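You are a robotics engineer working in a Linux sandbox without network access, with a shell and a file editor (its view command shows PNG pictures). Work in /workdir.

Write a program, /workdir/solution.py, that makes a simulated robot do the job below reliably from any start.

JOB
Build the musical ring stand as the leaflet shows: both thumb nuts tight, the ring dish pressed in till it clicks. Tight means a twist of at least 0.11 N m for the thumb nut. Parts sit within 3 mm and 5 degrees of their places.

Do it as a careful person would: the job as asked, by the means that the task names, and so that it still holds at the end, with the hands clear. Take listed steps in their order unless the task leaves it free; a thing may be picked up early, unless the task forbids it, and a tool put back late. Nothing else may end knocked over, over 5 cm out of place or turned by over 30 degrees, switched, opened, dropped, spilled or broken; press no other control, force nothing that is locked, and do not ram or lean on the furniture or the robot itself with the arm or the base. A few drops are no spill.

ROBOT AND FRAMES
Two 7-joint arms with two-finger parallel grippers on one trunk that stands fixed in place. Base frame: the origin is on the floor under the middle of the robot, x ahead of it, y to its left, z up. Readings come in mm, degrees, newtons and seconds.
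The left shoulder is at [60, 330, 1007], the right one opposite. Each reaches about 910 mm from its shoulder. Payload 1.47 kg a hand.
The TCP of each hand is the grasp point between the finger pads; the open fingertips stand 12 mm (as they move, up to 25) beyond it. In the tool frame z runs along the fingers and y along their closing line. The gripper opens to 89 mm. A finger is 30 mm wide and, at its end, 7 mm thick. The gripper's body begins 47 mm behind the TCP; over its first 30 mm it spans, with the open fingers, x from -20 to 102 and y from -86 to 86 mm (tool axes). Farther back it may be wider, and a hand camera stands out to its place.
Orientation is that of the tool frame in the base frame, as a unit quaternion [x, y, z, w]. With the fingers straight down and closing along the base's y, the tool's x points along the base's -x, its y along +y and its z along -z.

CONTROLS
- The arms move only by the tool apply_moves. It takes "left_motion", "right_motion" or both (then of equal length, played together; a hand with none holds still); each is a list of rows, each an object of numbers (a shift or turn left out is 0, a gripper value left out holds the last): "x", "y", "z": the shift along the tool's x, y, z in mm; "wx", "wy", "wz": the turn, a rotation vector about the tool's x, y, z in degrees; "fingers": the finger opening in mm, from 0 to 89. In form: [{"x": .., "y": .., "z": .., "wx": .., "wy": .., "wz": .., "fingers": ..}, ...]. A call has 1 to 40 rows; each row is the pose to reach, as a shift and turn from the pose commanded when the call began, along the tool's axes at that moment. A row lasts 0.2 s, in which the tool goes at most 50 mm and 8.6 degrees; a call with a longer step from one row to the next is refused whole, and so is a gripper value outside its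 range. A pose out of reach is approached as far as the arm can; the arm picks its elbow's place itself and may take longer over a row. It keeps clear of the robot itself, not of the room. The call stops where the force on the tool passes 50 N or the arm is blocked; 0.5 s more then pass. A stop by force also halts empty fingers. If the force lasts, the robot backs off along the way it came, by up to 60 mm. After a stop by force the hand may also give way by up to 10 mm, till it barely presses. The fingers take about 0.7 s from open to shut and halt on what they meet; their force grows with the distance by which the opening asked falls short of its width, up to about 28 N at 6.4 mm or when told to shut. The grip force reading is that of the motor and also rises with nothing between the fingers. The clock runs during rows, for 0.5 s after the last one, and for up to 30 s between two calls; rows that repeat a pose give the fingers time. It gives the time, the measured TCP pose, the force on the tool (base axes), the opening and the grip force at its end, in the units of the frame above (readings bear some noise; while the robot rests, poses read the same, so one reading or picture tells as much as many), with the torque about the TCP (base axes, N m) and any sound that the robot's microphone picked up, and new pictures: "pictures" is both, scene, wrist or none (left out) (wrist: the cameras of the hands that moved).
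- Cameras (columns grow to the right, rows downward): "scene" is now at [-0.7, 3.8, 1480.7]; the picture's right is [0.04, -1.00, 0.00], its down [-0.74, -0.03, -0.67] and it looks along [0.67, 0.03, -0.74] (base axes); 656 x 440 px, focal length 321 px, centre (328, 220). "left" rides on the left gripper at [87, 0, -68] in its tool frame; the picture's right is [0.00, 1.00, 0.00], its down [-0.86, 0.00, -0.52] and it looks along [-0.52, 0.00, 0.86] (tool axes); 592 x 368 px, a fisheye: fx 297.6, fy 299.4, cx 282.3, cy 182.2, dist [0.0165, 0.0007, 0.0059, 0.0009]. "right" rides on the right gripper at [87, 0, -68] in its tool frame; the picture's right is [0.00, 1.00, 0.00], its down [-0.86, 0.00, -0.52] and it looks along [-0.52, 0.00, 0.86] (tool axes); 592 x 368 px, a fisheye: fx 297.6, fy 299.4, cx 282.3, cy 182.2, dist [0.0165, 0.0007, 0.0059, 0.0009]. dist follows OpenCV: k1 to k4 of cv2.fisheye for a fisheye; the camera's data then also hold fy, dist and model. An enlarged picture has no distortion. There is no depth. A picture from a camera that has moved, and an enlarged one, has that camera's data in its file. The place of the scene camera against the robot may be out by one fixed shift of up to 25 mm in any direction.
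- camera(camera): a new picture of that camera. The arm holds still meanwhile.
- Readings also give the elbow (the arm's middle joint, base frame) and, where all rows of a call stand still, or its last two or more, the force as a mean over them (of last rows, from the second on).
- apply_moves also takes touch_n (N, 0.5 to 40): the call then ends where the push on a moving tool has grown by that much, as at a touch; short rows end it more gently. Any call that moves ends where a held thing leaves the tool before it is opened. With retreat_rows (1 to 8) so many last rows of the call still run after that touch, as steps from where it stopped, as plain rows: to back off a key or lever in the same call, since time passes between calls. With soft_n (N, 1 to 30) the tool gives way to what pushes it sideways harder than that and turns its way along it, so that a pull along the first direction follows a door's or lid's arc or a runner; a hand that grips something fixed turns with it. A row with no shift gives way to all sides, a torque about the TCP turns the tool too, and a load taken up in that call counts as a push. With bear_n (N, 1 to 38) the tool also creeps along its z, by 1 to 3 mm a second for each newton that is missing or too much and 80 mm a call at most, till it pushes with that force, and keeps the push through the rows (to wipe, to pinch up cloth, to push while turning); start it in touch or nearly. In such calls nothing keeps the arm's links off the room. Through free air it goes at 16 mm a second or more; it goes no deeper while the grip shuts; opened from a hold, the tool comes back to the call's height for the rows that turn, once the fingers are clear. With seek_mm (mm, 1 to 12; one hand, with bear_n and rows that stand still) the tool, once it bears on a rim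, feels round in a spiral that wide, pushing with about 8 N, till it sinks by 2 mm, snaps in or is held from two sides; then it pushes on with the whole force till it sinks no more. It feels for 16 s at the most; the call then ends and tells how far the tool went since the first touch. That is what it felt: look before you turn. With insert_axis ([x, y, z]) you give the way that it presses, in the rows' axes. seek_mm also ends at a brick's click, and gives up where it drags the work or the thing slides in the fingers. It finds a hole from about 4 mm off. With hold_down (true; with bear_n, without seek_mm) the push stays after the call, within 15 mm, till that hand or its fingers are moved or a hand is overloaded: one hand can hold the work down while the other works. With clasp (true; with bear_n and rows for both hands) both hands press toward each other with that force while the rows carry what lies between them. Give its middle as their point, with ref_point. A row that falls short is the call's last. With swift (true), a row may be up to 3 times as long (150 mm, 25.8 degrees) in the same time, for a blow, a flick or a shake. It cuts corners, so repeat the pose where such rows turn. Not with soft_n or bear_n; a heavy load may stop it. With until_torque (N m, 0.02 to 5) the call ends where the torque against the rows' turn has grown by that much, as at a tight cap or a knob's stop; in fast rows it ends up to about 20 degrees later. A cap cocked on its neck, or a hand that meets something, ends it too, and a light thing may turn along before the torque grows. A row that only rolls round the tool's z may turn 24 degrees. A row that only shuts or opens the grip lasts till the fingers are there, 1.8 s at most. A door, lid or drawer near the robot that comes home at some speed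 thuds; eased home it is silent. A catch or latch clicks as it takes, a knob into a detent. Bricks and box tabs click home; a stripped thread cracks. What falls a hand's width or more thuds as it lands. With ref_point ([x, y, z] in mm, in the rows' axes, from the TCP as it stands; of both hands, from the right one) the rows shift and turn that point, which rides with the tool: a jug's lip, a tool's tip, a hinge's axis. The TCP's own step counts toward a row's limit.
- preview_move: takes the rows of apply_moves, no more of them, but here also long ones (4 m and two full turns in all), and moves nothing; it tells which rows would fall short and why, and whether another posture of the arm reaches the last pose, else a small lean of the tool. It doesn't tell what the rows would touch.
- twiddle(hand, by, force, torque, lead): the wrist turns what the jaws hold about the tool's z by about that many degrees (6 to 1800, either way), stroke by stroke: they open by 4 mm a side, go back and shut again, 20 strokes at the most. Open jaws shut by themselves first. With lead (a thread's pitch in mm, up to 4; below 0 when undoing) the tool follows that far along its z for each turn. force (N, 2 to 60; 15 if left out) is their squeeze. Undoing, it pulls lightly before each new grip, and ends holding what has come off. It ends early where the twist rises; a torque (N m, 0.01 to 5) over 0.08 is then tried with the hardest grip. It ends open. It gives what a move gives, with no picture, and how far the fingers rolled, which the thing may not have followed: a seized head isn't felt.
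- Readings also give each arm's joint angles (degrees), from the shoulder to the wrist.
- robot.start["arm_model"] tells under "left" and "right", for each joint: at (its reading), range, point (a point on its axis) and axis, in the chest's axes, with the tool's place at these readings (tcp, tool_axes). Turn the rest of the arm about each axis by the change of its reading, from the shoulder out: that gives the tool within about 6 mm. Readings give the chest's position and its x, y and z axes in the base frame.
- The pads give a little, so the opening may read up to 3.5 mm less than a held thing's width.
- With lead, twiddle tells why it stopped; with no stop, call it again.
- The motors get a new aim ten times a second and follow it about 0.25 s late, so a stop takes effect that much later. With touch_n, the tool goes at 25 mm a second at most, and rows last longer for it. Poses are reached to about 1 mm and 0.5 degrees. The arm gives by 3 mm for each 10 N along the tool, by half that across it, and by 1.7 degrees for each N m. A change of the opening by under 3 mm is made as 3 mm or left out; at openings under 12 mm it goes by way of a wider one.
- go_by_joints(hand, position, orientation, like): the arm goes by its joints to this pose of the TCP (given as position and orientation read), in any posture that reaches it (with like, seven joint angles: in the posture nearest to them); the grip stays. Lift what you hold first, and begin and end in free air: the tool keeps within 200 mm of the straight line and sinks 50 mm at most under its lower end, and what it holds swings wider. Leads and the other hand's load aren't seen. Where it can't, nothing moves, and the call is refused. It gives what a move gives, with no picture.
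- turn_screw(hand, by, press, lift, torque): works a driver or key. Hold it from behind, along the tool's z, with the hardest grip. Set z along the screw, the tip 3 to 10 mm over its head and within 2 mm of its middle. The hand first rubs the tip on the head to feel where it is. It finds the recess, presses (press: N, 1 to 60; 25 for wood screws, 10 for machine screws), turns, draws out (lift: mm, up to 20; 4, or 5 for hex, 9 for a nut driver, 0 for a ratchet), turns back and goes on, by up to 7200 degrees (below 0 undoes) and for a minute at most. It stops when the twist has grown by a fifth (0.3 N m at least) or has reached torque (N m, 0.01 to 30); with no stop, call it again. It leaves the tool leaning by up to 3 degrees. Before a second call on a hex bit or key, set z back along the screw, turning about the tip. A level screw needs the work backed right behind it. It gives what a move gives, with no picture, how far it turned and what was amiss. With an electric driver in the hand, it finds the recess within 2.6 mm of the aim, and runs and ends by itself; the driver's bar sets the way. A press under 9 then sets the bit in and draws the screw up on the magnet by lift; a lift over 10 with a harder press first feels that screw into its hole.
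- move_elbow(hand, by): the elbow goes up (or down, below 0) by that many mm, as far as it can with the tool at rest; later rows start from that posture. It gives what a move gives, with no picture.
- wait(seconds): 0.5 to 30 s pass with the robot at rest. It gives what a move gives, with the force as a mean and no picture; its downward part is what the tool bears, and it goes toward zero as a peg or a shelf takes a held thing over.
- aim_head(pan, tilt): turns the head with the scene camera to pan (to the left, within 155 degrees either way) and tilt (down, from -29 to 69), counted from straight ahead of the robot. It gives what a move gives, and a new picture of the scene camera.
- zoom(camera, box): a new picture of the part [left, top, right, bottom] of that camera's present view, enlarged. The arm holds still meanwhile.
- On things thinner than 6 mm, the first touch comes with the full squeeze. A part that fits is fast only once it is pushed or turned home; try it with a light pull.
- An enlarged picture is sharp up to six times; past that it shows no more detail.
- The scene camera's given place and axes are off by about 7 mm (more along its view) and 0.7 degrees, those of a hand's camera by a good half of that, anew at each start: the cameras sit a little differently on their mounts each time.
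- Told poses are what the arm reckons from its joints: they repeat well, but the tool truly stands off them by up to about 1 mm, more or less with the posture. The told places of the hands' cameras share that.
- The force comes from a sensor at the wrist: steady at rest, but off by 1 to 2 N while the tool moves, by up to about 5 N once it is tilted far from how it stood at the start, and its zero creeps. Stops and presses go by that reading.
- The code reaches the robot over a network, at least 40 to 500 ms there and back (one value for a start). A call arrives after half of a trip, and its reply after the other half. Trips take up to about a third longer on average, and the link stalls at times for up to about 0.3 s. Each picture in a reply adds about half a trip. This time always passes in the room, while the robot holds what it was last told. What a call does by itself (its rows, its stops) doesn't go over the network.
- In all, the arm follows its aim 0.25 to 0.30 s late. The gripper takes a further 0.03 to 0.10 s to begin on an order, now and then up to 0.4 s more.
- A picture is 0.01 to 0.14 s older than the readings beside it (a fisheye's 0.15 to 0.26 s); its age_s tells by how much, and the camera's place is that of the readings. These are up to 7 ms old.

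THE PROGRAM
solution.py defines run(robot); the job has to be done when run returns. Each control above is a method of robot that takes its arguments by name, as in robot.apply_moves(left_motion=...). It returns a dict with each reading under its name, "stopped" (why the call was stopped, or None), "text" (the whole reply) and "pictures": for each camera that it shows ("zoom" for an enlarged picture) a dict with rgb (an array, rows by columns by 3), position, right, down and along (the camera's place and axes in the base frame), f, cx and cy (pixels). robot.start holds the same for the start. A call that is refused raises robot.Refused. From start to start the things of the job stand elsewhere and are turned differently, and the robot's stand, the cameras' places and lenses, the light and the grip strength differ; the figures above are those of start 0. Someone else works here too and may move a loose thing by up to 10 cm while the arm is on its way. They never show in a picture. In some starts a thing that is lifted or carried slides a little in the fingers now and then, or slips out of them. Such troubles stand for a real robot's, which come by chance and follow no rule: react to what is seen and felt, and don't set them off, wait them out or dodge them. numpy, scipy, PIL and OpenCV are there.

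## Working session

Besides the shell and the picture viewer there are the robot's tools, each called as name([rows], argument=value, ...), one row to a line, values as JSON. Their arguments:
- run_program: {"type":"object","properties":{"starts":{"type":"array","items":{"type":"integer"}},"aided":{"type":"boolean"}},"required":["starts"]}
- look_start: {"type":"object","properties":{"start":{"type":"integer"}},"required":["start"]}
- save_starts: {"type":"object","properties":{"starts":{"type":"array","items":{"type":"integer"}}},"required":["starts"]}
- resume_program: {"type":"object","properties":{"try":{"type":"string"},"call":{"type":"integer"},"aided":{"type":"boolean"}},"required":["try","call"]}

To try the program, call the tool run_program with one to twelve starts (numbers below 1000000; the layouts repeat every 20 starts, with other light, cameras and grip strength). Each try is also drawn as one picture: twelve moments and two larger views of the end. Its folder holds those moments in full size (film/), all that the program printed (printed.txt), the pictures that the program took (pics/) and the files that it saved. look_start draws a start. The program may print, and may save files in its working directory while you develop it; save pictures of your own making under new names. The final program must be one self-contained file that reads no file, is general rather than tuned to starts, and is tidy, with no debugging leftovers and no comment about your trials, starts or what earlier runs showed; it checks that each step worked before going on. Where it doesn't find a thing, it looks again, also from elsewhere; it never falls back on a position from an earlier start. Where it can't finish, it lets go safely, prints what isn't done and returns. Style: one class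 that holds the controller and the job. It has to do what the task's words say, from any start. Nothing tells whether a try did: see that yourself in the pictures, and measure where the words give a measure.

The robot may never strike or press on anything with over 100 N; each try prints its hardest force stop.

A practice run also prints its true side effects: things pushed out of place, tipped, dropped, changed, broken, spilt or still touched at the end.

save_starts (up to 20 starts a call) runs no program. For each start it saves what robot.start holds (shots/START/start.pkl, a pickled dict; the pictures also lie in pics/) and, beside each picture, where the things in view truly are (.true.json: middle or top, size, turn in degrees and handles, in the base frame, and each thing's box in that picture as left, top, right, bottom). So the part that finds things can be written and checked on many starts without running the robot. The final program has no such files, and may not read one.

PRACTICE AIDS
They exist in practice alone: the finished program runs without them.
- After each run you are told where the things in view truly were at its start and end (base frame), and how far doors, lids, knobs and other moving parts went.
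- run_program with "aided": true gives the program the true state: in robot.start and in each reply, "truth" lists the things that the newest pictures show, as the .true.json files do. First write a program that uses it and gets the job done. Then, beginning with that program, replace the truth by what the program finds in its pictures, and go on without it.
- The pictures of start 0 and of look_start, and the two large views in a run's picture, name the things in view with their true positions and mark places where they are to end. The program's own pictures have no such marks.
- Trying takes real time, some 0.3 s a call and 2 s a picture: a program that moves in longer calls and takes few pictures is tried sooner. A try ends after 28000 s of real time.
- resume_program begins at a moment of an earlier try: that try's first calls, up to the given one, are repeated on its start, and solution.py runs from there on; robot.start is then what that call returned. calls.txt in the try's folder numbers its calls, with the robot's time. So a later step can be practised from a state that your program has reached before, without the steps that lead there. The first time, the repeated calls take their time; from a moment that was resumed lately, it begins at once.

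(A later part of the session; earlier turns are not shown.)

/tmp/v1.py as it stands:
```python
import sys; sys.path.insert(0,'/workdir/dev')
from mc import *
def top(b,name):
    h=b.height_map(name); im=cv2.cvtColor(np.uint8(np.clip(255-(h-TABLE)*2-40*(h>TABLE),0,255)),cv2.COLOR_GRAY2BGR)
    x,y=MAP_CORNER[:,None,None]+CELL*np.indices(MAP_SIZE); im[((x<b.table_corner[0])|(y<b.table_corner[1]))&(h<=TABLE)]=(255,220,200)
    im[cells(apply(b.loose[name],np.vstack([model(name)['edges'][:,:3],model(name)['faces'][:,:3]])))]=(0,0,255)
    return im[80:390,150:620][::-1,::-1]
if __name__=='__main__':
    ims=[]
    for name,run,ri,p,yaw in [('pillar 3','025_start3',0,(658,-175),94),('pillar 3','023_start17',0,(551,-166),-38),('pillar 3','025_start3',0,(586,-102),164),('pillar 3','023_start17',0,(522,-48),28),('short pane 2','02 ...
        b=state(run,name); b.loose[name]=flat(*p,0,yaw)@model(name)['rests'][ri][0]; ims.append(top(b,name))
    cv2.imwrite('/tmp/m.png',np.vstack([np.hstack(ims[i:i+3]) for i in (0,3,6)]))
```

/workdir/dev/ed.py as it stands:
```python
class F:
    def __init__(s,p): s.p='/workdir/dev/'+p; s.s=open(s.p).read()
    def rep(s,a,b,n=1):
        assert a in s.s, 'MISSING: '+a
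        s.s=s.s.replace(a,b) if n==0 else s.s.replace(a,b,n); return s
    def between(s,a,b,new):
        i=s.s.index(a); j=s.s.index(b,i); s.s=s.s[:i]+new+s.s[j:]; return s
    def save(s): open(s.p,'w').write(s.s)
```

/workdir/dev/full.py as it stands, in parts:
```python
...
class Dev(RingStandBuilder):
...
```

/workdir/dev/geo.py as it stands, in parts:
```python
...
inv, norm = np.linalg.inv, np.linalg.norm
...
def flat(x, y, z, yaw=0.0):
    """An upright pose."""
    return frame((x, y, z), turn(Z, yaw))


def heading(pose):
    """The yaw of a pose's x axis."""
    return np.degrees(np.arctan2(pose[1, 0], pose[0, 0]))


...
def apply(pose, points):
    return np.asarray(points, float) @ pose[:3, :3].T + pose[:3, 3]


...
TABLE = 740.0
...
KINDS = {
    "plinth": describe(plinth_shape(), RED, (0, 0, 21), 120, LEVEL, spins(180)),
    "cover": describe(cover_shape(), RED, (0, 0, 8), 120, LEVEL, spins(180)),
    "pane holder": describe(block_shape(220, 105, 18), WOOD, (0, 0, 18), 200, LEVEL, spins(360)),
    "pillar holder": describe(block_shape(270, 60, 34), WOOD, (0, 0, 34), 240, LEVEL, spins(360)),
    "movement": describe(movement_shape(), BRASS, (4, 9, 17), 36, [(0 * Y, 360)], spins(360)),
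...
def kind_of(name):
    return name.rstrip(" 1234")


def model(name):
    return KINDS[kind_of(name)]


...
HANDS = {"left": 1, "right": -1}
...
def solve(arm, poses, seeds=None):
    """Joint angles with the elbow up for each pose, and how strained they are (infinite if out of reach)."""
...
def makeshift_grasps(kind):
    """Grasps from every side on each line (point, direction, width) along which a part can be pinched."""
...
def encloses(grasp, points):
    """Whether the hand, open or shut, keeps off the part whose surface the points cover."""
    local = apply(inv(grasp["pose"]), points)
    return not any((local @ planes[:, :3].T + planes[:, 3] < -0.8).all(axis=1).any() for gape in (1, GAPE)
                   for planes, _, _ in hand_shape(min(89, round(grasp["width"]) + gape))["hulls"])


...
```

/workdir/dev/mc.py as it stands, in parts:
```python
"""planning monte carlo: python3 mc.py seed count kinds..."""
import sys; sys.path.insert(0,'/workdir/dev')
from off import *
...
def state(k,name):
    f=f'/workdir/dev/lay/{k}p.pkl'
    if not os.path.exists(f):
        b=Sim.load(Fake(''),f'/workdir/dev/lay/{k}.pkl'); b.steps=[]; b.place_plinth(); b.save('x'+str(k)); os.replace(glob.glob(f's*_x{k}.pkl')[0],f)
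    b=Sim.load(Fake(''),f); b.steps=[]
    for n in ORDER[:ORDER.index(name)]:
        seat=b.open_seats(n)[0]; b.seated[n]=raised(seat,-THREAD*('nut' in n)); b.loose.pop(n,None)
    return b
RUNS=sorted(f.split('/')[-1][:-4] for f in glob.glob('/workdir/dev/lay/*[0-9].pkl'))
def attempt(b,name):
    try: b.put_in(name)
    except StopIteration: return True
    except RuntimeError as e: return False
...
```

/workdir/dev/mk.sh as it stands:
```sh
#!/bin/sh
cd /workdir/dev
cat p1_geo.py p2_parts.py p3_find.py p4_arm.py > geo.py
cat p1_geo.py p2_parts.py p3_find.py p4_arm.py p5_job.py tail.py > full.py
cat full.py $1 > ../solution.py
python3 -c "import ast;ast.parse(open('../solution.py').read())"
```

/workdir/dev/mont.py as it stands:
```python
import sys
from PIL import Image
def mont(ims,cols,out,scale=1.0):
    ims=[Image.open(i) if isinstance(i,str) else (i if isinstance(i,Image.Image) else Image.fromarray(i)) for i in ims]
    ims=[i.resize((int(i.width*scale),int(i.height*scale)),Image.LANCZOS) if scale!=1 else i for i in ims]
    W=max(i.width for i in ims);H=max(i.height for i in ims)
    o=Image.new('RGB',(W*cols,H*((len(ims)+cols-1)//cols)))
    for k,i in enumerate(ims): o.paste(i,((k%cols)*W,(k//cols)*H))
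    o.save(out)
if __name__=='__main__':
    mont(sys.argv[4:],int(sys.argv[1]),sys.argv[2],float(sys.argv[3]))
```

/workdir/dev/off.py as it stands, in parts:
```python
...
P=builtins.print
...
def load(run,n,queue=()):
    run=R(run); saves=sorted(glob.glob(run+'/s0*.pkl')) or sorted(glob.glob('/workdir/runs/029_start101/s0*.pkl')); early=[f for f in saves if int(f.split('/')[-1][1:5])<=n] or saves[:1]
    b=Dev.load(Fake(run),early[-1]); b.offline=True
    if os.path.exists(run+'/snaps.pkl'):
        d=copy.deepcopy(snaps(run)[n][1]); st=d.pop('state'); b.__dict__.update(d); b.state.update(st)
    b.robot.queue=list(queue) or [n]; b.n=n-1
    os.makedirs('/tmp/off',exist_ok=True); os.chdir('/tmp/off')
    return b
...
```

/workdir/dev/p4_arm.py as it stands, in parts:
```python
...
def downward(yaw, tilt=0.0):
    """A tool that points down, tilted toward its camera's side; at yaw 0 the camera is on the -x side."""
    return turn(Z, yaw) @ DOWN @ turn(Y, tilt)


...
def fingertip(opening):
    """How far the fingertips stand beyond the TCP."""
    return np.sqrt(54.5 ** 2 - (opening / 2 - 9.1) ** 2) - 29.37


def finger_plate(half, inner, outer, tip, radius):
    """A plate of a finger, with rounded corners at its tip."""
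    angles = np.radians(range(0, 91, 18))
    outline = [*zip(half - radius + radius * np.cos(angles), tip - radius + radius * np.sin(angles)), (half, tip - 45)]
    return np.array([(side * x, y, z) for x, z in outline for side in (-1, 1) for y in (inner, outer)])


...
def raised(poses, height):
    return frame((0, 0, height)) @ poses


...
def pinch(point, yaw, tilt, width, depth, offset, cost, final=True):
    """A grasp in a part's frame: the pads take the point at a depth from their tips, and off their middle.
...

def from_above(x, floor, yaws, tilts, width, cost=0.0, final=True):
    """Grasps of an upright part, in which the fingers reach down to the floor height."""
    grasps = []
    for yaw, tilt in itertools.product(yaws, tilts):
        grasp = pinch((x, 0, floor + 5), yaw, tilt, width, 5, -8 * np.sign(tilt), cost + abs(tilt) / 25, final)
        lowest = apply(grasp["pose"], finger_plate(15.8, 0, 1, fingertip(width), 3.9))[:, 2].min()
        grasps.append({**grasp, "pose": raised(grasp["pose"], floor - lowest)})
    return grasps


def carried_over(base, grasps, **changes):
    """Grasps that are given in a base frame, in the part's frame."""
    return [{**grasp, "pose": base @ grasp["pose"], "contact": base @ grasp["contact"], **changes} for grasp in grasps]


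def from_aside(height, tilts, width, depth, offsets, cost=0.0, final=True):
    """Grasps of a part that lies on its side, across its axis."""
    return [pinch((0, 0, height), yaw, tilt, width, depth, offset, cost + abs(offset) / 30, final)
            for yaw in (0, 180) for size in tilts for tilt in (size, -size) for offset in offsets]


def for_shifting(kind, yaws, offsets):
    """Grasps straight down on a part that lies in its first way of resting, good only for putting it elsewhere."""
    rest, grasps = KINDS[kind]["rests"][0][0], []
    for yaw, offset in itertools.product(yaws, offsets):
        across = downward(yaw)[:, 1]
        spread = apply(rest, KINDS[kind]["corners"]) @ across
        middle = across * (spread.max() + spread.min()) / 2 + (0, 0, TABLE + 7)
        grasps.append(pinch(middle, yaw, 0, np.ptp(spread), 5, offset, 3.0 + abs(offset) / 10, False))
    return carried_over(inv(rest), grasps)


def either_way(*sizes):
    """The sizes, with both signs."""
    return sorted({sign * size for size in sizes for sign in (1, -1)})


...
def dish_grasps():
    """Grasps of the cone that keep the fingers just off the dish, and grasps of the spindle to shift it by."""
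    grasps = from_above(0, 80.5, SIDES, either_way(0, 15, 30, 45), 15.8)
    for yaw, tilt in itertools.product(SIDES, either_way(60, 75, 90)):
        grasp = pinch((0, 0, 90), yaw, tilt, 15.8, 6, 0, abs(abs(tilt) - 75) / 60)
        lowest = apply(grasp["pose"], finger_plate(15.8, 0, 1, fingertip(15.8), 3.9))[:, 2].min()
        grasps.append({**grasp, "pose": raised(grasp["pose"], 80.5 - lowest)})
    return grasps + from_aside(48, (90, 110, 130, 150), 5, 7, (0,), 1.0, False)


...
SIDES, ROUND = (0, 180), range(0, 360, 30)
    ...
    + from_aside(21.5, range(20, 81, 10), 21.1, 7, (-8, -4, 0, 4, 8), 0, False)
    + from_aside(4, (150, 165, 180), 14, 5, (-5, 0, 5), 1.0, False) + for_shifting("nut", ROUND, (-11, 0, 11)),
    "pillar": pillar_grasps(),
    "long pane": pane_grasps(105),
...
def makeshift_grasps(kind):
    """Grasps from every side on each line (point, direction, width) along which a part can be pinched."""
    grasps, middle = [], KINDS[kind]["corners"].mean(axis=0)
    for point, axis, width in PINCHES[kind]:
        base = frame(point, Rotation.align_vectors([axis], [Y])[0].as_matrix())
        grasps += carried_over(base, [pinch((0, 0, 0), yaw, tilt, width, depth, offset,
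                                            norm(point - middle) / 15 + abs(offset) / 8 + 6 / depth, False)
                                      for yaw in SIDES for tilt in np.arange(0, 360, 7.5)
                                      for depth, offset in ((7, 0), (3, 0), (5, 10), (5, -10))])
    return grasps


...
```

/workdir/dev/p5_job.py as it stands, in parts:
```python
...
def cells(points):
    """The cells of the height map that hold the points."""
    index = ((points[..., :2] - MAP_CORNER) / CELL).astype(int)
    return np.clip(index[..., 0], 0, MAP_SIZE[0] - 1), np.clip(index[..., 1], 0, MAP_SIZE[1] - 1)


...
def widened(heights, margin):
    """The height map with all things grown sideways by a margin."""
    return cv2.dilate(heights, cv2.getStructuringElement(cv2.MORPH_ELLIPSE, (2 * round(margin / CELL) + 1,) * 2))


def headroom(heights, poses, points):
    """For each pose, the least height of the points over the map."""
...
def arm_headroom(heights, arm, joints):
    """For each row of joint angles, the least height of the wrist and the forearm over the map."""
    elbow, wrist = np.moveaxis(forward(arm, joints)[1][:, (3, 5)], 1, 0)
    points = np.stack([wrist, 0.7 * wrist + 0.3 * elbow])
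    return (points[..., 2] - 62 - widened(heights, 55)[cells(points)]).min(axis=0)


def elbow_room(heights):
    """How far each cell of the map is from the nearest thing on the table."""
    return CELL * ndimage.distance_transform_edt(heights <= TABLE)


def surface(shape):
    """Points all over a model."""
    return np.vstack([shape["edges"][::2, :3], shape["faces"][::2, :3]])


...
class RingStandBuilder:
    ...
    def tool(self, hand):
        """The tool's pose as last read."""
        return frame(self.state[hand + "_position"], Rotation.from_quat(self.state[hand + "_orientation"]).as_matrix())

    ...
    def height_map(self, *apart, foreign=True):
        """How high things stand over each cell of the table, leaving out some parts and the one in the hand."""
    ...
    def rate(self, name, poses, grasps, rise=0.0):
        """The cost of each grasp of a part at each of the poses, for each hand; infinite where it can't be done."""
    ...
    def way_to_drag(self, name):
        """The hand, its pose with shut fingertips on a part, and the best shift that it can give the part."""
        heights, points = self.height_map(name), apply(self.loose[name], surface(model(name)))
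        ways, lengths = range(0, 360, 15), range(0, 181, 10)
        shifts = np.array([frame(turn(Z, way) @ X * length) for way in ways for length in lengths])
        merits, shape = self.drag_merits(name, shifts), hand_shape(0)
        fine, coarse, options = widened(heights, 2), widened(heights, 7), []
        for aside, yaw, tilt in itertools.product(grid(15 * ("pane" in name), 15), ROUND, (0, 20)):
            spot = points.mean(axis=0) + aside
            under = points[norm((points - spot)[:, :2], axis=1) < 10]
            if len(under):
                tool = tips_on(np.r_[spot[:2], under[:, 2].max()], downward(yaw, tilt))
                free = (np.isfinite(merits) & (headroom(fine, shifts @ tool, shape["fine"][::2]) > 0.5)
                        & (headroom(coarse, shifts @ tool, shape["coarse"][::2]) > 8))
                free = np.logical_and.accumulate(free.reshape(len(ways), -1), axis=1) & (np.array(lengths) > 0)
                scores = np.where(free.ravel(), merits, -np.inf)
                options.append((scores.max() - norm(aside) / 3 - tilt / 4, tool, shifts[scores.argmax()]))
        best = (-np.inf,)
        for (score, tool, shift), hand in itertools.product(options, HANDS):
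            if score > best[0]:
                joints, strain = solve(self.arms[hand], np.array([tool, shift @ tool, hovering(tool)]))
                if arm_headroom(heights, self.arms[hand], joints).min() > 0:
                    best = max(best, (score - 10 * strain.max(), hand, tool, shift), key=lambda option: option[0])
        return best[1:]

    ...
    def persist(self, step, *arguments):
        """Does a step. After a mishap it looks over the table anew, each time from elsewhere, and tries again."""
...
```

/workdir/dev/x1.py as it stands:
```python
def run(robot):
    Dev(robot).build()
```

```bash
cd /workdir/dev; cat > /tmp/e1.py <<'E'
import sys; sys.path.insert(0,'/workdir/dev')
from ed import F
f=F('p4_arm.py')
f.between('def from_above(','def carried_over(','''def down_to(grasp, floor):
    """The grasp, raised or lowered so that the fingers reach down to the floor height."""
    tips = apply(grasp["pose"], finger_plate(15.8, 0, 1, fingertip(grasp["width"]), 3.9))
    return {**grasp, "pose": raised(grasp["pose"], floor - tips[:, 2].min())}


def from_above(x, floor, yaws, tilts, width, cost=0.0, final=True):
    """Grasps of an upright part, in which the fingers reach down to the floor height."""
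    return [down_to(pinch((x, 0, floor + 5), yaw, tilt, width, 5, -8 * np.sign(tilt), cost + abs(tilt) / 25, final), floor)
            for yaw, tilt in itertools.product(yaws, tilts)]


''')
f.rep('''    return [down_to(pinch((x, 0, floor + 5), yaw, tilt, width, 5, -8 * np.sign(tilt), cost + abs(tilt) / 25, final), floor)
            for yaw, tilt in itertools.product(yaws, tilts)]
''','''    grasps = [pinch((x, 0, floor + 5), yaw, tilt, width, 5, -8 * np.sign(tilt), cost + abs(tilt) / 25, final)
              for yaw, tilt in itertools.product(yaws, tilts)]
    return [down_to(grasp, floor) for grasp in grasps]
''')
f.between('def for_shifting(','def either_way(','''def for_shifting(kind, yaws, stances):
    """Grasps, by (tilt, offset), of a part that lies in its first way of resting, good only for moving it elsewhere."""
    rest, grasps = KINDS[kind]["rests"][0][0], []
    for yaw, (tilt, offset) in itertools.product(yaws, stances):
        across = downward(yaw)[:, 1]
        spread = apply(rest, KINDS[kind]["corners"]) @ across
        middle = across * (spread.max() + spread.min()) / 2 + (0, 0, TABLE + 7)
        cost = 3.0 + abs(offset) / 10 + abs(tilt) / 25
        grasps.append(down_to(pinch(middle, yaw, tilt, np.ptp(spread), 5, offset, cost, False), TABLE + 2))
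    return carried_over(inv(rest), grasps)


''')
f.between('''    for yaw, tilt in itertools.product(SIDES, either_way(60, 75, 90)):''','''    return grasps + from_aside(48''','''    for yaw, tilt in itertools.product(SIDES, either_way(60, 75, 90)):
        grasps.append(down_to(pinch((0, 0, 90), yaw, tilt, 15.8, 6, 0, abs(abs(tilt) - 75) / 60), 80.5))
''')
f.rep('''    + from_aside(4, (150, 165, 180), 14, 5, (-5, 0, 5), 1.0, False) + for_shifting("nut", ROUND, (-11, 0, 11)),''',
'''    + from_aside(4, (150, 165, 180), 14, 5, (-5, 0, 5), 1.0, False)
    + for_shifting("nut", ROUND, ((0, -11), (0, 0), (0, 11))),''')
f.rep('''    """Grasps from every side on each line (point, direction, width) along which a part can be pinched."""
    grasps, middle = [], KINDS[kind]["corners"].mean(axis=0)
''','''    """Grasps from every side on each line along which a part can be pinched, and leaning ones for a far nut."""
    leaning = [(tilt, -8 * np.sign(tilt)) for tilt in either_way(15, 25, 35, 45)]
    grasps = for_shifting(kind, range(0, 360, 15), leaning) if kind == "nut" else []
    middle = KINDS[kind]["corners"].mean(axis=0)
''')
f.save()
f=F('p5_job.py')
f.rep('ROUND, (0, 20)):','ROUND, (0, 20, 40)):')
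f.save()
E
python3 /tmp/e1.py; sh mk.sh x1.py
cat > /tmp/far.py <<'E'
import sys; sys.path.insert(0,'/workdir/dev')
from mc import *
rng=np.random.default_rng(int(sys.argv[1]))
for name in sys.argv[3:]:
    res=[]
    for i in range(int(sys.argv[2])):
        run=RUNS[rng.integers(len(RUNS))]; b=state(run,name); k=model(name)
        for _ in range(200):
            ri=0 if 'pane' in name or rng.random()<0.5 else rng.integers(len(k['rests']))
            p=np.array([rng.uniform(780,930),rng.uniform(-450,450)])
            Q=flat(p[0],p[1],0,rng.uniform(0,360))@k['rests'][ri][0]
            if headroom(widened(b.height_map(name),3),Q[None],surface(k))[0]>-0.5 and (p[:2]>b.table_corner+15).all(): break
        else: continue
        b.loose[name]=Q; t0=time.time(); ok=attempt(b,name); res.append(ok)
        d=min(np.hypot(p[0]-60,abs(p[1])-330),1e9); wall=elbow_room(b.surroundings)[cells(p)]
        P('  FAIL'*(not ok),name,run[-11:],'rest',ri,p.round(),round(heading(Q)),'reach',round(d),'wall',round(wall),' '.join(b.steps),round(time.time()-t0),flush=True)
    P(name,sum(res),'/',len(res),flush=True)
E
export OPENBLAS_NUM_THREADS=1; cd /tmp; (timeout 560 python3 /tmp/far.py 1 24 "nut 1" > /tmp/f1.txt &) ; timeout 560 python3 /tmp/far.py 2 10 dish "pillar 2" movement > /tmp/f2.txt; cat /tmp/f1.txt /tmp/f2.txt
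```

```text
 nut 1 17 rest 1 [802. 404.] 112 reach 745 wall 156 nutl nutl 15
 nut 1 7 rest 2 [829. 260.] -71 reach 773 wall 69 nutl nutl nutr 21
 nut 1 18 rest 0 [800. -87.] 73 reach 779 wall 24 drag180 nutr nutl nutl 32
 nut 1 18 rest 0 [ 861. -201.] 58 reach 812 wall 71 nutr nutr nutl 31
 nut 1 5 rest 1 [797. 111.] -80 reach 769 wall 153 nutl nutl 13
 dish 7 rest 0 [ 902. -367.] 36 reach 843 wall 54 disr disr 13
 dish 12 rest 1 [ 788. -203.] -123 reach 739 wall 168 disr 1
 dish 11 rest 0 [ 796. -268.] 138 reach 738 wall 162 disr disr 3
 dish 13 rest 0 [877. -84.] 6 reach 853 wall 42 disr disr 3
 dish 7 rest 0 [846. 353.] 41 reach 786 wall 112 disl disl 3
 dish 7 rest 0 [ 795. -415.] 73 reach 740 wall 162 disr disr 13
 dish 17 rest 0 [781. 295.] -140 reach 722 wall 134 disl disl 3
 dish 12 rest 0 [ 838. -121.] 8 reach 806 wall 95 disr disr 3
 dish 3 rest 0 [811. -54.] -71 reach 801 wall 86 disl disl 13
 dish 0 rest 0 [841. 427.] 38 reach 787 wall 50 disl disl 3
dish 10 / 10
 pillar 2 0 rest 0 [ 862. -190.] 38 reach 814 wall 94 pilr pilr 5
 pillar 2 9 rest 0 [865. 414.] -104 reach 810 wall 92 pill pill 7
 pillar 2 4 rest 0 [ 820. -216.] 152 reach 769 wall 45 pilr 1
 pillar 2 9 rest 0 [878. 407.] 55 reach 821 wall 80 pill pill 7
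 pillar 2 11 rest 1 [854. 372.] -95 reach 795 wall 40 pill 1
 pillar 2 15 rest 1 [782. 260.] -98 reach 725 wall 68 pill 1
 pillar 2 18 rest 0 [ 887. -236.] 27 reach 833 wall 70 pilr pilr 5
 pillar 2 8 rest 1 [ 885. -195.] 175 reach 836 wall 72 pilr 1
 pillar 2 0 rest 1 [ 850. -130.] 69 reach 815 wall 80 pilr 1
  FAIL pillar 2 12 rest 0 [ 926. -139.] -118 reach 887 wall 32  4
pillar 2 9 / 10
 movement 8 rest 0 [ 845. -242.] 24 reach 790 wall 112 movr 1
 movement 5 rest 0 [ 834. -371.] 54 reach 775 wall 124 movr 0
 movement 18 rest 0 [ 854. -231.] -171 reach 800 wall 101 movr 0
 movement 0 rest 0 [ 828. -287.] -94 reach 770 wall 128 movr movr 3
 movement 2 rest 0 [ 854. -387.] 112 reach 796 wall 61 movr movr 3
 movement 11 rest 0 [796. -34.] 85 reach 793 wall 56 drag110 movr movr 7
 movement 1 rest 0 [ 835. -231.] 20 reach 781 wall 122 movr 0
 movement 10 rest 0 [788.  39.] -116 reach 784 wall 170 movr 0
 movement 4 rest 0 [ 801. -176.] 132 reach 757 wall 52 movr movr 2
  FAIL movement 10 rest 0 [ 848. -196.] -111 reach 799 wall 108  7
movement 9 / 10
```

```bash
sleep 330; cat /tmp/f1.txt
```

```text
 nut 1 17 rest 1 [802. 404.] 112 reach 745 wall 156 nutl nutl 15
 nut 1 7 rest 2 [829. 260.] -71 reach 773 wall 69 nutl nutl nutr 21
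 nut 1 18 rest 0 [800. -87.] 73 reach 779 wall 24 drag180 nutr nutl nutl 32
 nut 1 18 rest 0 [ 861. -201.] 58 reach 812 wall 71 nutr nutr nutl 31
 nut 1 5 rest 1 [797. 111.] -80 reach 769 wall 153 nutl nutl 13
 nut 1 18 rest 2 [786.  26.] -15 reach 787 wall 50 nutl nutl nutl 16
 nut 1 8 rest 0 [876. 317.] -147 reach 816 wall 26 nutl nutl 16
 nut 1 6 rest 2 [812. 298.] -157 reach 752 wall 85 drag160 nutl nutr nutr 42
 nut 1 5 rest 0 [796. 120.] 137 reach 765 wall 158 nutl nutl nutl 25
 nut 1 6 rest 1 [845. 331.] -132 reach 785 wall 110 nutl nutl 11
 nut 1 3 rest 0 [ 862. -273.] -1 reach 804 wall 96 nutr nutl nutl 26
 nut 1 14 rest 0 [ 819. -384.] 93 reach 760 wall 24 drag30 nutr nutr nutr 28
 nut 1 8 rest 2 [ 799. -111.] -28 reach 771 wall 71 drag140 nutr nutr nutl 46
 nut 1 17 rest 0 [868. 306.] -98 reach 808 wall 90 nutl nutl nutl 27
 nut 1 3 rest 0 [ 847. -119.] 40 reach 815 wall 58 nutr nutl nutl 26
 nut 1 0 rest 0 [ 827. -168.] -152 reach 784 wall 123 nutr nutr nutr 26
 nut 1 11 rest 0 [ 840. -184.] -55 reach 794 wall 82 nutr nutr nutr 30
```

```bash
cd /tmp; cat > /tmp/a4.py <<'E'
import sys; sys.path.insert(0,'/workdir/dev'); sys.path.insert(0,'/tmp')
from v1 import *
ims=[]
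for name,run,ri,p,yaw in [('movement','10',0,(848,-196),-111),('nut 1','6',2,(812,298),-157),('nut 1','8',2,(799,-111),-28)]:
    b=state(run,name); Q=flat(*p,0,0)@model(name)['rests'][ri][0]; Q=flat(*p,0,yaw-heading(Q))@model(name)['rests'][ri][0]; b.loose[name]=Q; ims.append(top(b,name))
    g=b.grasps[kind_of(name)]; P(name,np.isfinite(b.rate(name,Q[None],g)).sum())
    o=makeshift_grasps(kind_of(name)); c=b.rate(name,Q[None],o)[0].min(axis=1); pts=surface(model(name))
    P(' makeshift',np.isfinite(c).sum(),sum(encloses(o[k],pts) for k in np.nonzero(np.isfinite(c))[0]))
    tools=Q@np.array([x['pose'] for x in g]); hand='left' if p[1]>0 else 'right'
    j,s=solve(b.arms[hand],tools); P(' reach',np.isfinite(s).sum(), arm_headroom(b.height_map(name),b.arms[hand],j)[np.isfinite(s)].round())
cv2.imwrite('/tmp/m.png',np.hstack(ims))
E
OPENBLAS_NUM_THREADS=1 python3 /tmp/a4.py
```

```text
movement 0
 makeshift 0 0
 reach 4 [141. 127. 127. 141.]
nut 1 12
 makeshift 80 68
 reach 24 [-181. -177. -144. -141. -137. -133. -131.  -99.  -95.  -91.  -87.  -83.  146.  148.  150.  179.  180.  182.  150.  148.  146.  182.  180.  179.]
nut 1 1
 makeshift 1 1
 reach 63 [-102. -106. -110. -114. -118.  -53.  -57.  -61.  -65.  -69. -118. -114. -110. -106. -102.  -69.  -65.  -61.  -57.  -53.  156.  154.  152.  106.  105.  152.  154.  156.
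  105.  106.  -54.  -65.  -76.  -57.  -65.  -74.  -61.  -65.  -70.  -67.  -65.  -63.  -72.  -65.  -58.  -76.  -65.  -55.  -76.  -65.  -54.  -74.  -65.  -57.  -70.  -65.
  -61.  -63.  -65.  -67.  -58.  -65.  -72.]
```

View /tmp/m.png

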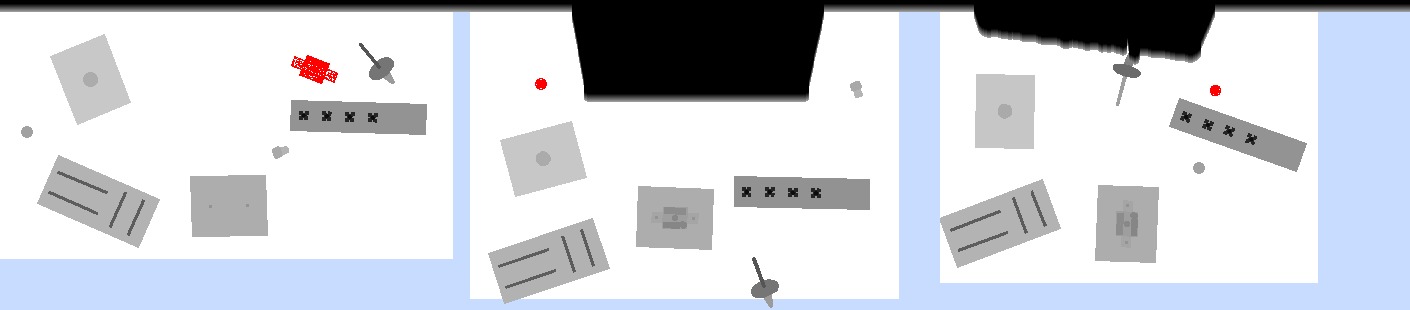

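```bash
cd /workdir/runs; for r in 035_start125 035_start127 035_start128 035_start140; do echo == $r; grep -n -B7 -A7 "did not come between" $r/log.txt | cut -c1-230; done
```

```text
== 035_start125
12-[55 138s]   grip 78.3 27.6 [-1.3, -1.2, 1.5] [-0.02 -0.09 -0.03]
13-[58 142s]   gauge plinth 1 share 0.89 mono inhand [ 0.05  0.   -0.09  0.18  0.46 -0.07]
14-[61 146s]   lower 0.8 [-0.3, 0.0, -1.8]
15-[65 150s]   look plinth True 0.94 [0.74 0.04]
16-[65 150s] route movement right pick [ 583. -154.  767.   37.    0.] place [580.   6. 787. -93.   0.] w 42 None 0.6s
17-[67 156s]   look movement True 0.81 [1.14 0.08]
18-[71 162s]   grip 0.0 21.3 [-0.8, 0.1, 0.6] [-0.05  0.23  0.17]
19:Trouble: the movement did not come between the fingers.
20-[96 223s] hunt movement [ 565. -133.] True 1.18 [ 640. -207.  757.] [0. 0. 1.]  10s
21-[96 223s]   truth []
22-[96 223s] survey 13s [] [ 464. -416.] {'cover': [806.0, 218.0], 'pane holder': [596.0, 223.0], 'pillar holder': [735.0, -258.0], 'nut 2': [649.0, -319.0], 'dish': [836.0, -117.0], 'nut 1': [718.0, 112.0], 'plinth': [580.0, 6.0]
23-[96 223s] route movement right pick [ 645. -215.  765. -124.    0.] place [580.   6. 787. -93.   0.] w 42 None 0.3s
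24-[99 240s]   look movement True 0.77 [0.63 0.03]
25-[103 247s]   grip 42.0 28.1 [-0.4, -0.2, 3.1] [ 0.08 -0.1  -0.21]
26-[107 252s]   gauge movement 2 share 0.69 plinth 0.76 [ 1.55 -0.51  0.93 -0.23] inhand [-0.3  -0.06 -0.42  0.42 -0.31 -0.14]
== 035_start127
26-[93 210s]   gauge movement 2 share 0.68 plinth 0.93 [ 0.65  0.47  0.3  -0.02] inhand [-0.02 -0.06  0.    0.09 -0.07  0.08]
27-[96 218s]   lower -0.5 [0.0, 0.0, 3.4]
28-[101 222s]   inspect movement 0.80 [ 0.48  0.14  0.11 -0.24  0.04 -0.14]
29-[101 222s] === saved movement
30-[101 222s] route nut 1 right pick [703. -54. 785. 120.   0.] place [594. -40. 815. -29.   0.] w 21.1 None 1.1s
31-[104 233s]   look nut 1 True 0.77 [1.14 0.  ]
32-[108 240s]   grip 0.0 20.3 [0.0, 0.3, 0.6] [0.72 0.06 0.48]
33:Trouble: the nut 1 did not come between the fingers.
34-[134 310s] hunt nut 1 [686. -41.] True 1.24 [808. -54. 749.] [ 0.94 -0.3   0.19]  6s
35-[134 310s]   truth []
36-[134 310s] survey 9s [] [ 464. -468.] {'cover': [767.0, 75.0], 'pane holder': [585.0, 162.0], 'pillar holder': [751.0, -239.0], 'nut 2': [582.0, -361.0], 'dish': [704.0, -384.0], 'plinth': [557.0, -41.0], 'nut 1': [820.0, -50.0
37-[134 310s] route nut 1 right pick [799. -57. 770.  18.  18.] place [ 564. -191.  770.   90.   18.] w 21.1 set_down 13.1s
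38-[137 336s]   look nut 1 True 0.97 [0.86 0.17]
39-[141 344s]   grip 19.5 27.8 [0.1, 0.2, 0.3] [-0.56  0.01  0.37]
40-[145 351s]   gauge nut 1 1 share 0.88 mono inhand [ 0.21  0.02  0.36  0.05 -0.01 -0.37]
== 035_start128
1-[9 16s] cal left 0.87 [-3.38  3.18  2.29  0.06  0.13  0.27]
2-[16 22s] cal right 0.79 [ 1.88 -1.59 -2.18  0.13  0.07 -0.27]
3-[27 49s] === saved survey
4-[27 49s] survey 26s [] [ 414. -318.] {'plinth': [674.0, 117.0], 'cover': [757.0, 310.0], 'pane holder': [533.0, 319.0], 'pillar holder': [710.0, -157.0], 'movement': [564.0, -86.0], 'nut 1': [458.0, 5.0], 'nut 2': [613.0, 24.0],
5-[27 49s] route nut 1 right pick [484.   2. 769.  -7. -27.] place [666.  -6. 770.  30.  50.] w 21.1 None 13.5s
6-[29 84s]   look nut 1 True 0.78 [0.54 0.15]
7:Trouble: the nut 1 did not come between the fingers.
8-[58 157s] hunt nut 1 [456.  16.] True 1.24 [500.  17. 747.] [-0.87  0.45  0.19]  5s
9-[58 157s]   truth []
10-[58 157s] survey 9s [] [ 414. -318.] {'plinth': [674.0, 117.0], 'cover': [757.0, 310.0], 'pane holder': [533.0, 319.0], 'pillar holder': [710.0, -157.0], 'movement': [564.0, -86.0], 'nut 2': [613.0, 24.0], 'dish': [768.0, 83.0]
11-[58 157s] route nut 1 left pick [501.  26. 770.  81. -18.] place [692. 416. 767.  90.  60.] w 21.1 None 12.1s
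12-[60 180s]   look nut 1 True 0.74 [2.31 0.02]
13-[64 186s]   grip 20.2 27.9 [0.4, -0.2, 0.8] [-0.11  0.78 -0.14]
14-[68 194s]   gauge nut 1 1 share 0.92 mono inhand [-5.46  0.09  7.64  0.11 13.07  0.49]
== 035_start140
107-[506 989s]   lower 0.5 [-1.1, 0.8, 3.7]
108-[511 994s]   inspect short pane 2 0.80 [ 0.59  0.02 -0.38  0.3   0.06  0.15]
109-[511 994s] === saved short pane 2
110-[511 994s] === saved precover
111-[511 994s] route cover left pick [744. 300. 775. -12.   0.] place [543.   9. 850.  70.   0.] w 27.6 None 0.4s
112-[515 1008s]   look cover True 0.96 [1.53 0.06]
113-[519 1015s]   grip 0.0 22.5 [0.1, 0.0, -0.6] [-0.3   0.57 -1.12]
114:Trouble: the cover did not come between the fingers.
115-[544 1079s] hunt cover [728. 312.] True 1.37 [760. 228. 745.] [-0.   -0.01  1.  ]  9s
116-[544 1079s]   truth []
117-[544 1079s] survey 11s [] [ 416. -316.] {'pane holder': [581.0, 348.0], 'pillar holder': [740.0, -143.0], 'dish': [767.0, -309.0], 'plinth': [543.0, 9.0], 'cover': [760.0, 228.0]}
118-[544 1079s] === saved precover
119-[544 1079s] route cover left pick [760. 228. 775. -38.   0.] place [543.   9. 850.  47.   0.] w 27.6 None 0.4s
120-[547 1097s]   look cover True 0.97 [1.86 0.11]
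121-[551 1104s]   grip 28.5 27.2 [0.1, -0.1, -0.5] [ 0.03  0.66 -0.43]
```

```bash
cd /workdir/dev; cat x1.py; ls x*.py; cat x2.py 2>/dev/null | head -30; sed -n 148,165p ../runs/035_start126/calls.txt; cat mk.sh
```

```text
def run(robot):
    Dev(robot).build()
x1.py
x2.py
x3.py
x4.py
x5.py
def run(robot):
    b=Dev(robot); b.get_ready()
    out=[]
    b.travel('left', frame((520,200,1060), downward(-90,-50)), fingers=89)
    for yaw in (180,90,-90):
        b.travel('right', frame((540,-130,960), downward(yaw,0)), fingers=57)
        v=b.picture('left', apply(b.aim['right'], box(-60,100,-60,60,-260,25)), 10)
        out.append({k:v[k] for k in ('camera','f','centre','rgb')}|{'tool':b.tool('right')})
    pickle.dump(out,open('hand.pkl','wb'))
148 386.1 s zoom
149 391.0 s apply_moves
150 391.2 s zoom
151 402.9 s apply_moves
152 404.1 s apply_moves
153 409.3 s apply_moves
154 412.4 s apply_moves
155 417.5 s apply_moves
156 417.7 s zoom
157 421.1 s apply_moves
158 421.2 s zoom
159 426.2 s apply_moves
160 431.4 s apply_moves
161 431.6 s zoom
162 435.0 s apply_moves
163 435.1 s zoom
164 444.8 s apply_moves
165 445.7 s apply_moves
#!/bin/sh
cd /workdir/dev
cat p1_geo.py p2_parts.py p3_find.py p4_arm.py > geo.py
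cat p1_geo.py p2_parts.py p3_find.py p4_arm.py p5_job.py tail.py > full.py
cat full.py $1 > ../solution.py
python3 -c "import ast;ast.parse(open('../solution.py').read())"
```

```bash
cd /workdir/dev; cat > mkres.py <<'E'
"""python3 mkres.py run zoomcall -> /workdir/dev/res.pkl for x6.py"""
import sys; sys.path.insert(0,'/workdir/dev')
from off import *
b=load(sys.argv[1],int(sys.argv[2])); b.n=int(sys.argv[2]); del b.offline
b.grasps=None; b.save('res'); os.replace(glob.glob('s*_res.pkl')[0],'/workdir/dev/res.pkl'); P(b.loose.keys(),b.seated.keys(),b.held)
E
cat > x6.py <<'E'
def run(robot):
    b=Dev.load(robot,'/workdir/dev/res.pkl'); b.state.update(robot.start)
    b.aim={h:b.tool(h) for h in HANDS}
    for name in ['nut 1','nut 2']:
        b.persist(b.build_in,name)
E
python3 mkres.py 035_start126 163; sh mk.sh x6.py
```

```text
dict_keys(['cover', 'pane holder', 'long pane 2', 'short pane 1', 'short pane 2', 'pillar holder', 'pillar 1', 'pillar 2', 'pillar 3', 'pillar 4', 'dish', 'plinth', 'long pane 1', 'nut 1', 'nut 2']) dict_keys(['movement']) None
```

resume_program(try="035_start126", call=163)

```text
start 126: the program ran to its end; ended at 1053 s after 314 calls; force stops 0; side effects: none; picture: runs/036_start126/film.png
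truly, at the start (base frame, mm): wooden plinth middle [598.0, 44.0, 757.0], turned 58.0 degrees; music movement middle [692.0, -250.0, 749.0], turned -53.0 degrees; pillar middle [595.0, -114.0, 803.0], turned -91.0 degrees; pillar middle [594.0, -160.0, 803.0], turned -91.0 degrees; pillar middle [593.0, -206.0, 803.0], turned -91.0 degrees; pillar middle [592.0, -252.0, 803.0], turned -91.0 degrees; long pane middle [422.0, 318.0, 774.0], turned -71.0 degrees; long pane middle [464.0, 332.0, 774.0], turned -71.0 degrees; short pane middle [471.0, 243.0, 774.0], turned 19.0 degrees; short pane middle [483.0, 205.0, 774.0], turned 19.0 degrees; wooden cover middle [662.0, 294.0, 751.0], turned 105.0 degrees; thumb nut middle [478.0, -247.0, 750.0], turned -24.0 degrees; thumb nut middle [799.0, -333.0, 750.0], turned -164.0 degrees; ring dish middle [416.0, -145.0, 773.0], turned -165.0 degrees; pane holder middle [457.0, 283.0, 749.0], turned -71.0 degrees; slotted step middle [448.0, 655.0, 749.0], turned -92.0 degrees
truly, at the end (base frame, mm): wooden plinth middle [551.0, 50.0, 757.0], turned -4.0 degrees; music movement middle [551.0, 50.0, 770.0], turned -4.0 degrees; pillar middle [595.0, -114.0, 803.0], turned -91.0 degrees; pillar middle [594.0, -160.0, 803.0], turned -91.0 degrees; pillar middle [593.0, -206.0, 803.0], turned -91.0 degrees; pillar middle [592.0, -252.0, 803.0], turned -91.0 degrees; long pane middle [422.0, 318.0, 774.0], turned -71.0 degrees; long pane middle [464.0, 332.0, 774.0], turned -71.0 degrees; short pane middle [471.0, 243.0, 774.0], turned 19.0 degrees; short pane middle [483.0, 205.0, 774.0], turned 19.0 degrees; wooden cover middle [662.0, 294.0, 751.0], turned 105.0 degrees; thumb nut middle [514.0, 52.0, 778.0], turned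 -120.0 degrees; thumb nut middle [587.0, 47.0, 778.0], turned -141.0 degrees; ring dish middle [416.0, -145.0, 773.0], turned -165.0 degrees; leaflet middle [872.0, -11.0, 873.0], turned -89.0 degrees; pillar holder middle [593.0, -224.0, 757.0], turned -91.0 degrees
[182] nut 1 is not where it was.
```

```bash
cd /workdir/runs/036_start126; cut -c1-250 log.txt | head -50; ls
```

```text
[163 435s] route nut 1 right pick [ 874. -351.  770.   -8.   25.] place [702.   2. 770. -45.  25.] w 31.185318841588227 set_down 14.6s
[165 455s]   look nut 1 True 0.72 [0.71 0.18]
[169 461s]   grip 30.2 27.7 [-0.1, -0.6, 0.1] [-0.16 -0.67  0.26]
[171 465s]   short right [702.09   1.64 904.21] [ 872.8 -350.9  925.1] [392.25  37.55] [-1.5, 68.5, 3.2, 26.0, -6.8, 60.5, 8.5] None
[172 466s]   short right [ 872.8 -350.9 1000. ] [ 870.9 -350.9  937. ] [63.03  0.16] [-1.4, 68.2, 3.2, 24.5, -6.6, 62.2, 8.4] None
[172 466s]   swing right [-1.4, 68.2, 3.2, 24.5, -6.6, 62.2, 8.4] [702.09   1.64 940.  ] None
[175 470s]   gauge nut 1 1 share 0.98 mono inhand [-0.21 -0.14 -0.46  0.46 -2.49 -1.  ]
[178 475s]   lower -0.0 [-0.1, -0.7, 0.7]
[182 479s]   look nut 1 False 0.22 [0. 0.]
Trouble: the nut 1 is not where it was.
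[206 543s] hunt nut 1 [687.  13.] True 1.18 [703.   2. 746.] [ 0.63 -0.75  0.19]  6s
[206 543s]   truth []
[206 543s] survey 9s [] [ 381.36 -416.  ] {'cover': [663.0, 294.0], 'pane holder': [458.0, 283.0], 'pillar holder': [594.0, -223.0], 'dish': [463.0, -128.0], 'plinth': [557.0, 42.0], 'nut 2': [789.0, -344.0], 'nut 1': [712.0, -7.0]}
[206 543s] route nut 1 left pick [691.  13. 770. -42.  48.] place [690. 156. 773. 120. -30.] w 21.1 set_down 9.9s
[209 568s]   look nut 1 True 0.67 [0.55 0.49]
[213 574s]   grip 19.4 28.0 [-0.6, -0.5, 0.3] [ 0.59 -0.01 -0.01]
[217 586s]   gauge nut 1 1 share 0.99 mono inhand [-0.97 -0.05  1.    0.01  1.   -0.06]
[220 590s]   lower -0.6 [-0.4, -0.5, 0.5]
[224 594s]   look nut 1 True 0.66 [3.15 0.  ]
[224 594s] route nut 1 left pick [697. 145. 784. -60.   0.] place [520.  43. 815.  28.   0.] w 21.1 None 1.0s
[227 604s]   look nut 1 True 0.85 [4.07 0.  ]
[231 611s]   grip 19.4 27.8 [-0.4, -0.3, 0.2] [ 0.34 -0.14 -0.31]
[236 618s]   gauge nut 1 2 share 0.76 plinth 0.77 [ 1.76  1.9  -0.5  -0.15] inhand [-0.22  0.09 -0.2  -0.05  0.48 -0.11]
[239 622s]   gauge nut 1 2 share 0.80 plinth 0.73 [ 1.62  1.17 -0.53 -0.12] inhand [-0.03  0.   -0.02 -0.07 -0.   -0.13]
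[242 628s]   lower 0.9 [-3.2, 0.9, 6.2]
 z30.6 z30.1 z29.5 z29.0 z28.3 z27.7 z27.1 z26.5 z25.9 z25.8 T0.03/F4 T0.05/F4 T0.04/F4 T0.05/F4 T0.05/F4 T0.06/F4 T0.07/F4 T0.09/F4 T0.09/F4 T0.07/F4 T0.09/F4 T0.12/F3 T0.12/F3 T0.12/F4 T0.16/F3[335 781s]   inspect nut 1 0.76 [-0.11 -0.18 -0.56  0.1
[335 781s] === saved nut 1
[335 781s] route nut 2 right pick [ 806. -344.  769.    1.   12.] place [702.  12. 769.  90.  12.] w 21.1 set_down 13.7s
[339 807s]   look nut 2 True 0.77 [0.91 0.41]
[343 814s]   grip 20.2 28.0 [-0.2, -0.1, -0.4] [0.6  0.49 0.45]
[346 822s]   short right [702.    11.89 787.11] [705.4  -2.3 956.7] [170.22   3.46] [19.6, 63.7, 17.5, 23.3, -5.2, 87.6, -60.0] None
[347 822s]   short right [ 705.4   -2.3 1000. ] [704.3  -2.5 960.6] [39.42  0.11] [19.7, 63.4, 17.5, 23.2, -5.1, 88.1, -59.9] None
[347 822s]   swing right [19.7, 63.4, 17.5, 23.2, -5.1, 88.1, -59.9] [702.    11.89 940.  ] None
[350 826s]   gauge nut 2 1 share 0.90 mono inhand [-2.38  0.05  0.55  0.02  1.8  -0.07]
[353 830s]   lower -1.6 [-0.4, 0.2, 1.7]
[357 835s]   look nut 2 True 0.77 [1.33 0.07]
[357 835s] route nut 2 left pick [702.  22. 769.  90. -28.] place [684. 154. 770. -30.  50.] w 21.1 set_down 9.3s
[361 857s]   look nut 2 True 0.73 [1.61 0.01]
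[365 864s]   grip 19.4 27.3 [-0.6, -0.2, -0.1] [-0.22  0.41 -0.21]
[369 873s]   gauge nut 2 1 share 0.93 mono inhand [-3.22 -0.15  4.22  0.09  0.78 -0.29]
[372 877s]   lower 3.5 [-0.7, -0.3, 0.8]
[376 881s]   look nut 2 True 0.84 [11.33  0.  ]
[376 881s] route nut 2 left pick [688. 152. 784.  60.   0.] place [592.  44. 814.  85.   0.] w 21.1 None 0.7s
[378 887s]   look nut 2 True 0.78 [1.46 0.  ]
[382 893s]   grip 19.4 27.7 [-0.6, 0.0, 0.8] [ 0.75 -0.01 -0.51]
[386 898s]   gauge nut 2 2 share 0.79 plinth 0.75 [-0.13  0.92  0.09 -0.12] inhand [-1.33 -0.11 -0.03  0.49  0.14 -0.  ]
[389 902s]   gauge nut 2 2 share 0.84 plinth 0.83 [-0.09  0.46  0.14 -0.13] inhand [-0.29  0.05  0.25  0.26 -0.29 -0.11]
[392 908s]   lower 0.3 [-2.0, 0.6, 3.9]
 z30.5 z30.1 z29.3 z28.8 z28.1 z27.6 z26.9 z26.3 z25.8 z25.8 T0.06/F6 T0.06/F5 T0.10/F5 T0.09/F6 T0.12/F5 T0.10/F5 T0.21/F5[477 1052s]   inspect nut 2 0.70 [ 0.07 -0.02 -0.6   0.58  0.41  0.04]
[477 1052s] === saved nut 2
calls.txt
film
film.png
h0206.pkl
log.txt
o0165_looknut1.jpg
o0175_gaugenut1.jpg
o0182_looknut1.jpg
o0206_huntnut1.jpg
o0206_survey.jpg
o0209_looknut1.jpg
o0217_gaugenut1.jpg
o0224_looknut1.jpg
o0227_looknut1.jpg
o0236_gaugenut1.jpg
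o0239_gaugenut1.jpg
o0335_inspectnut1.jpg
o0339_looknut2.jpg
o0350_gaugenut2.jpg
o0357_looknut2.jpg
o0361_looknut2.jpg
o0369_gaugenut2.jpg
o0376_looknut2.jpg
o0378_looknut2.jpg
o0386_gaugenut2.jpg
o0389_gaugenut2.jpg
o0477_inspectnut2.jpg
pics
printed.txt
s0335_nut1.pkl
s0477_nut2.pkl
snaps.pkl
solution.py
```

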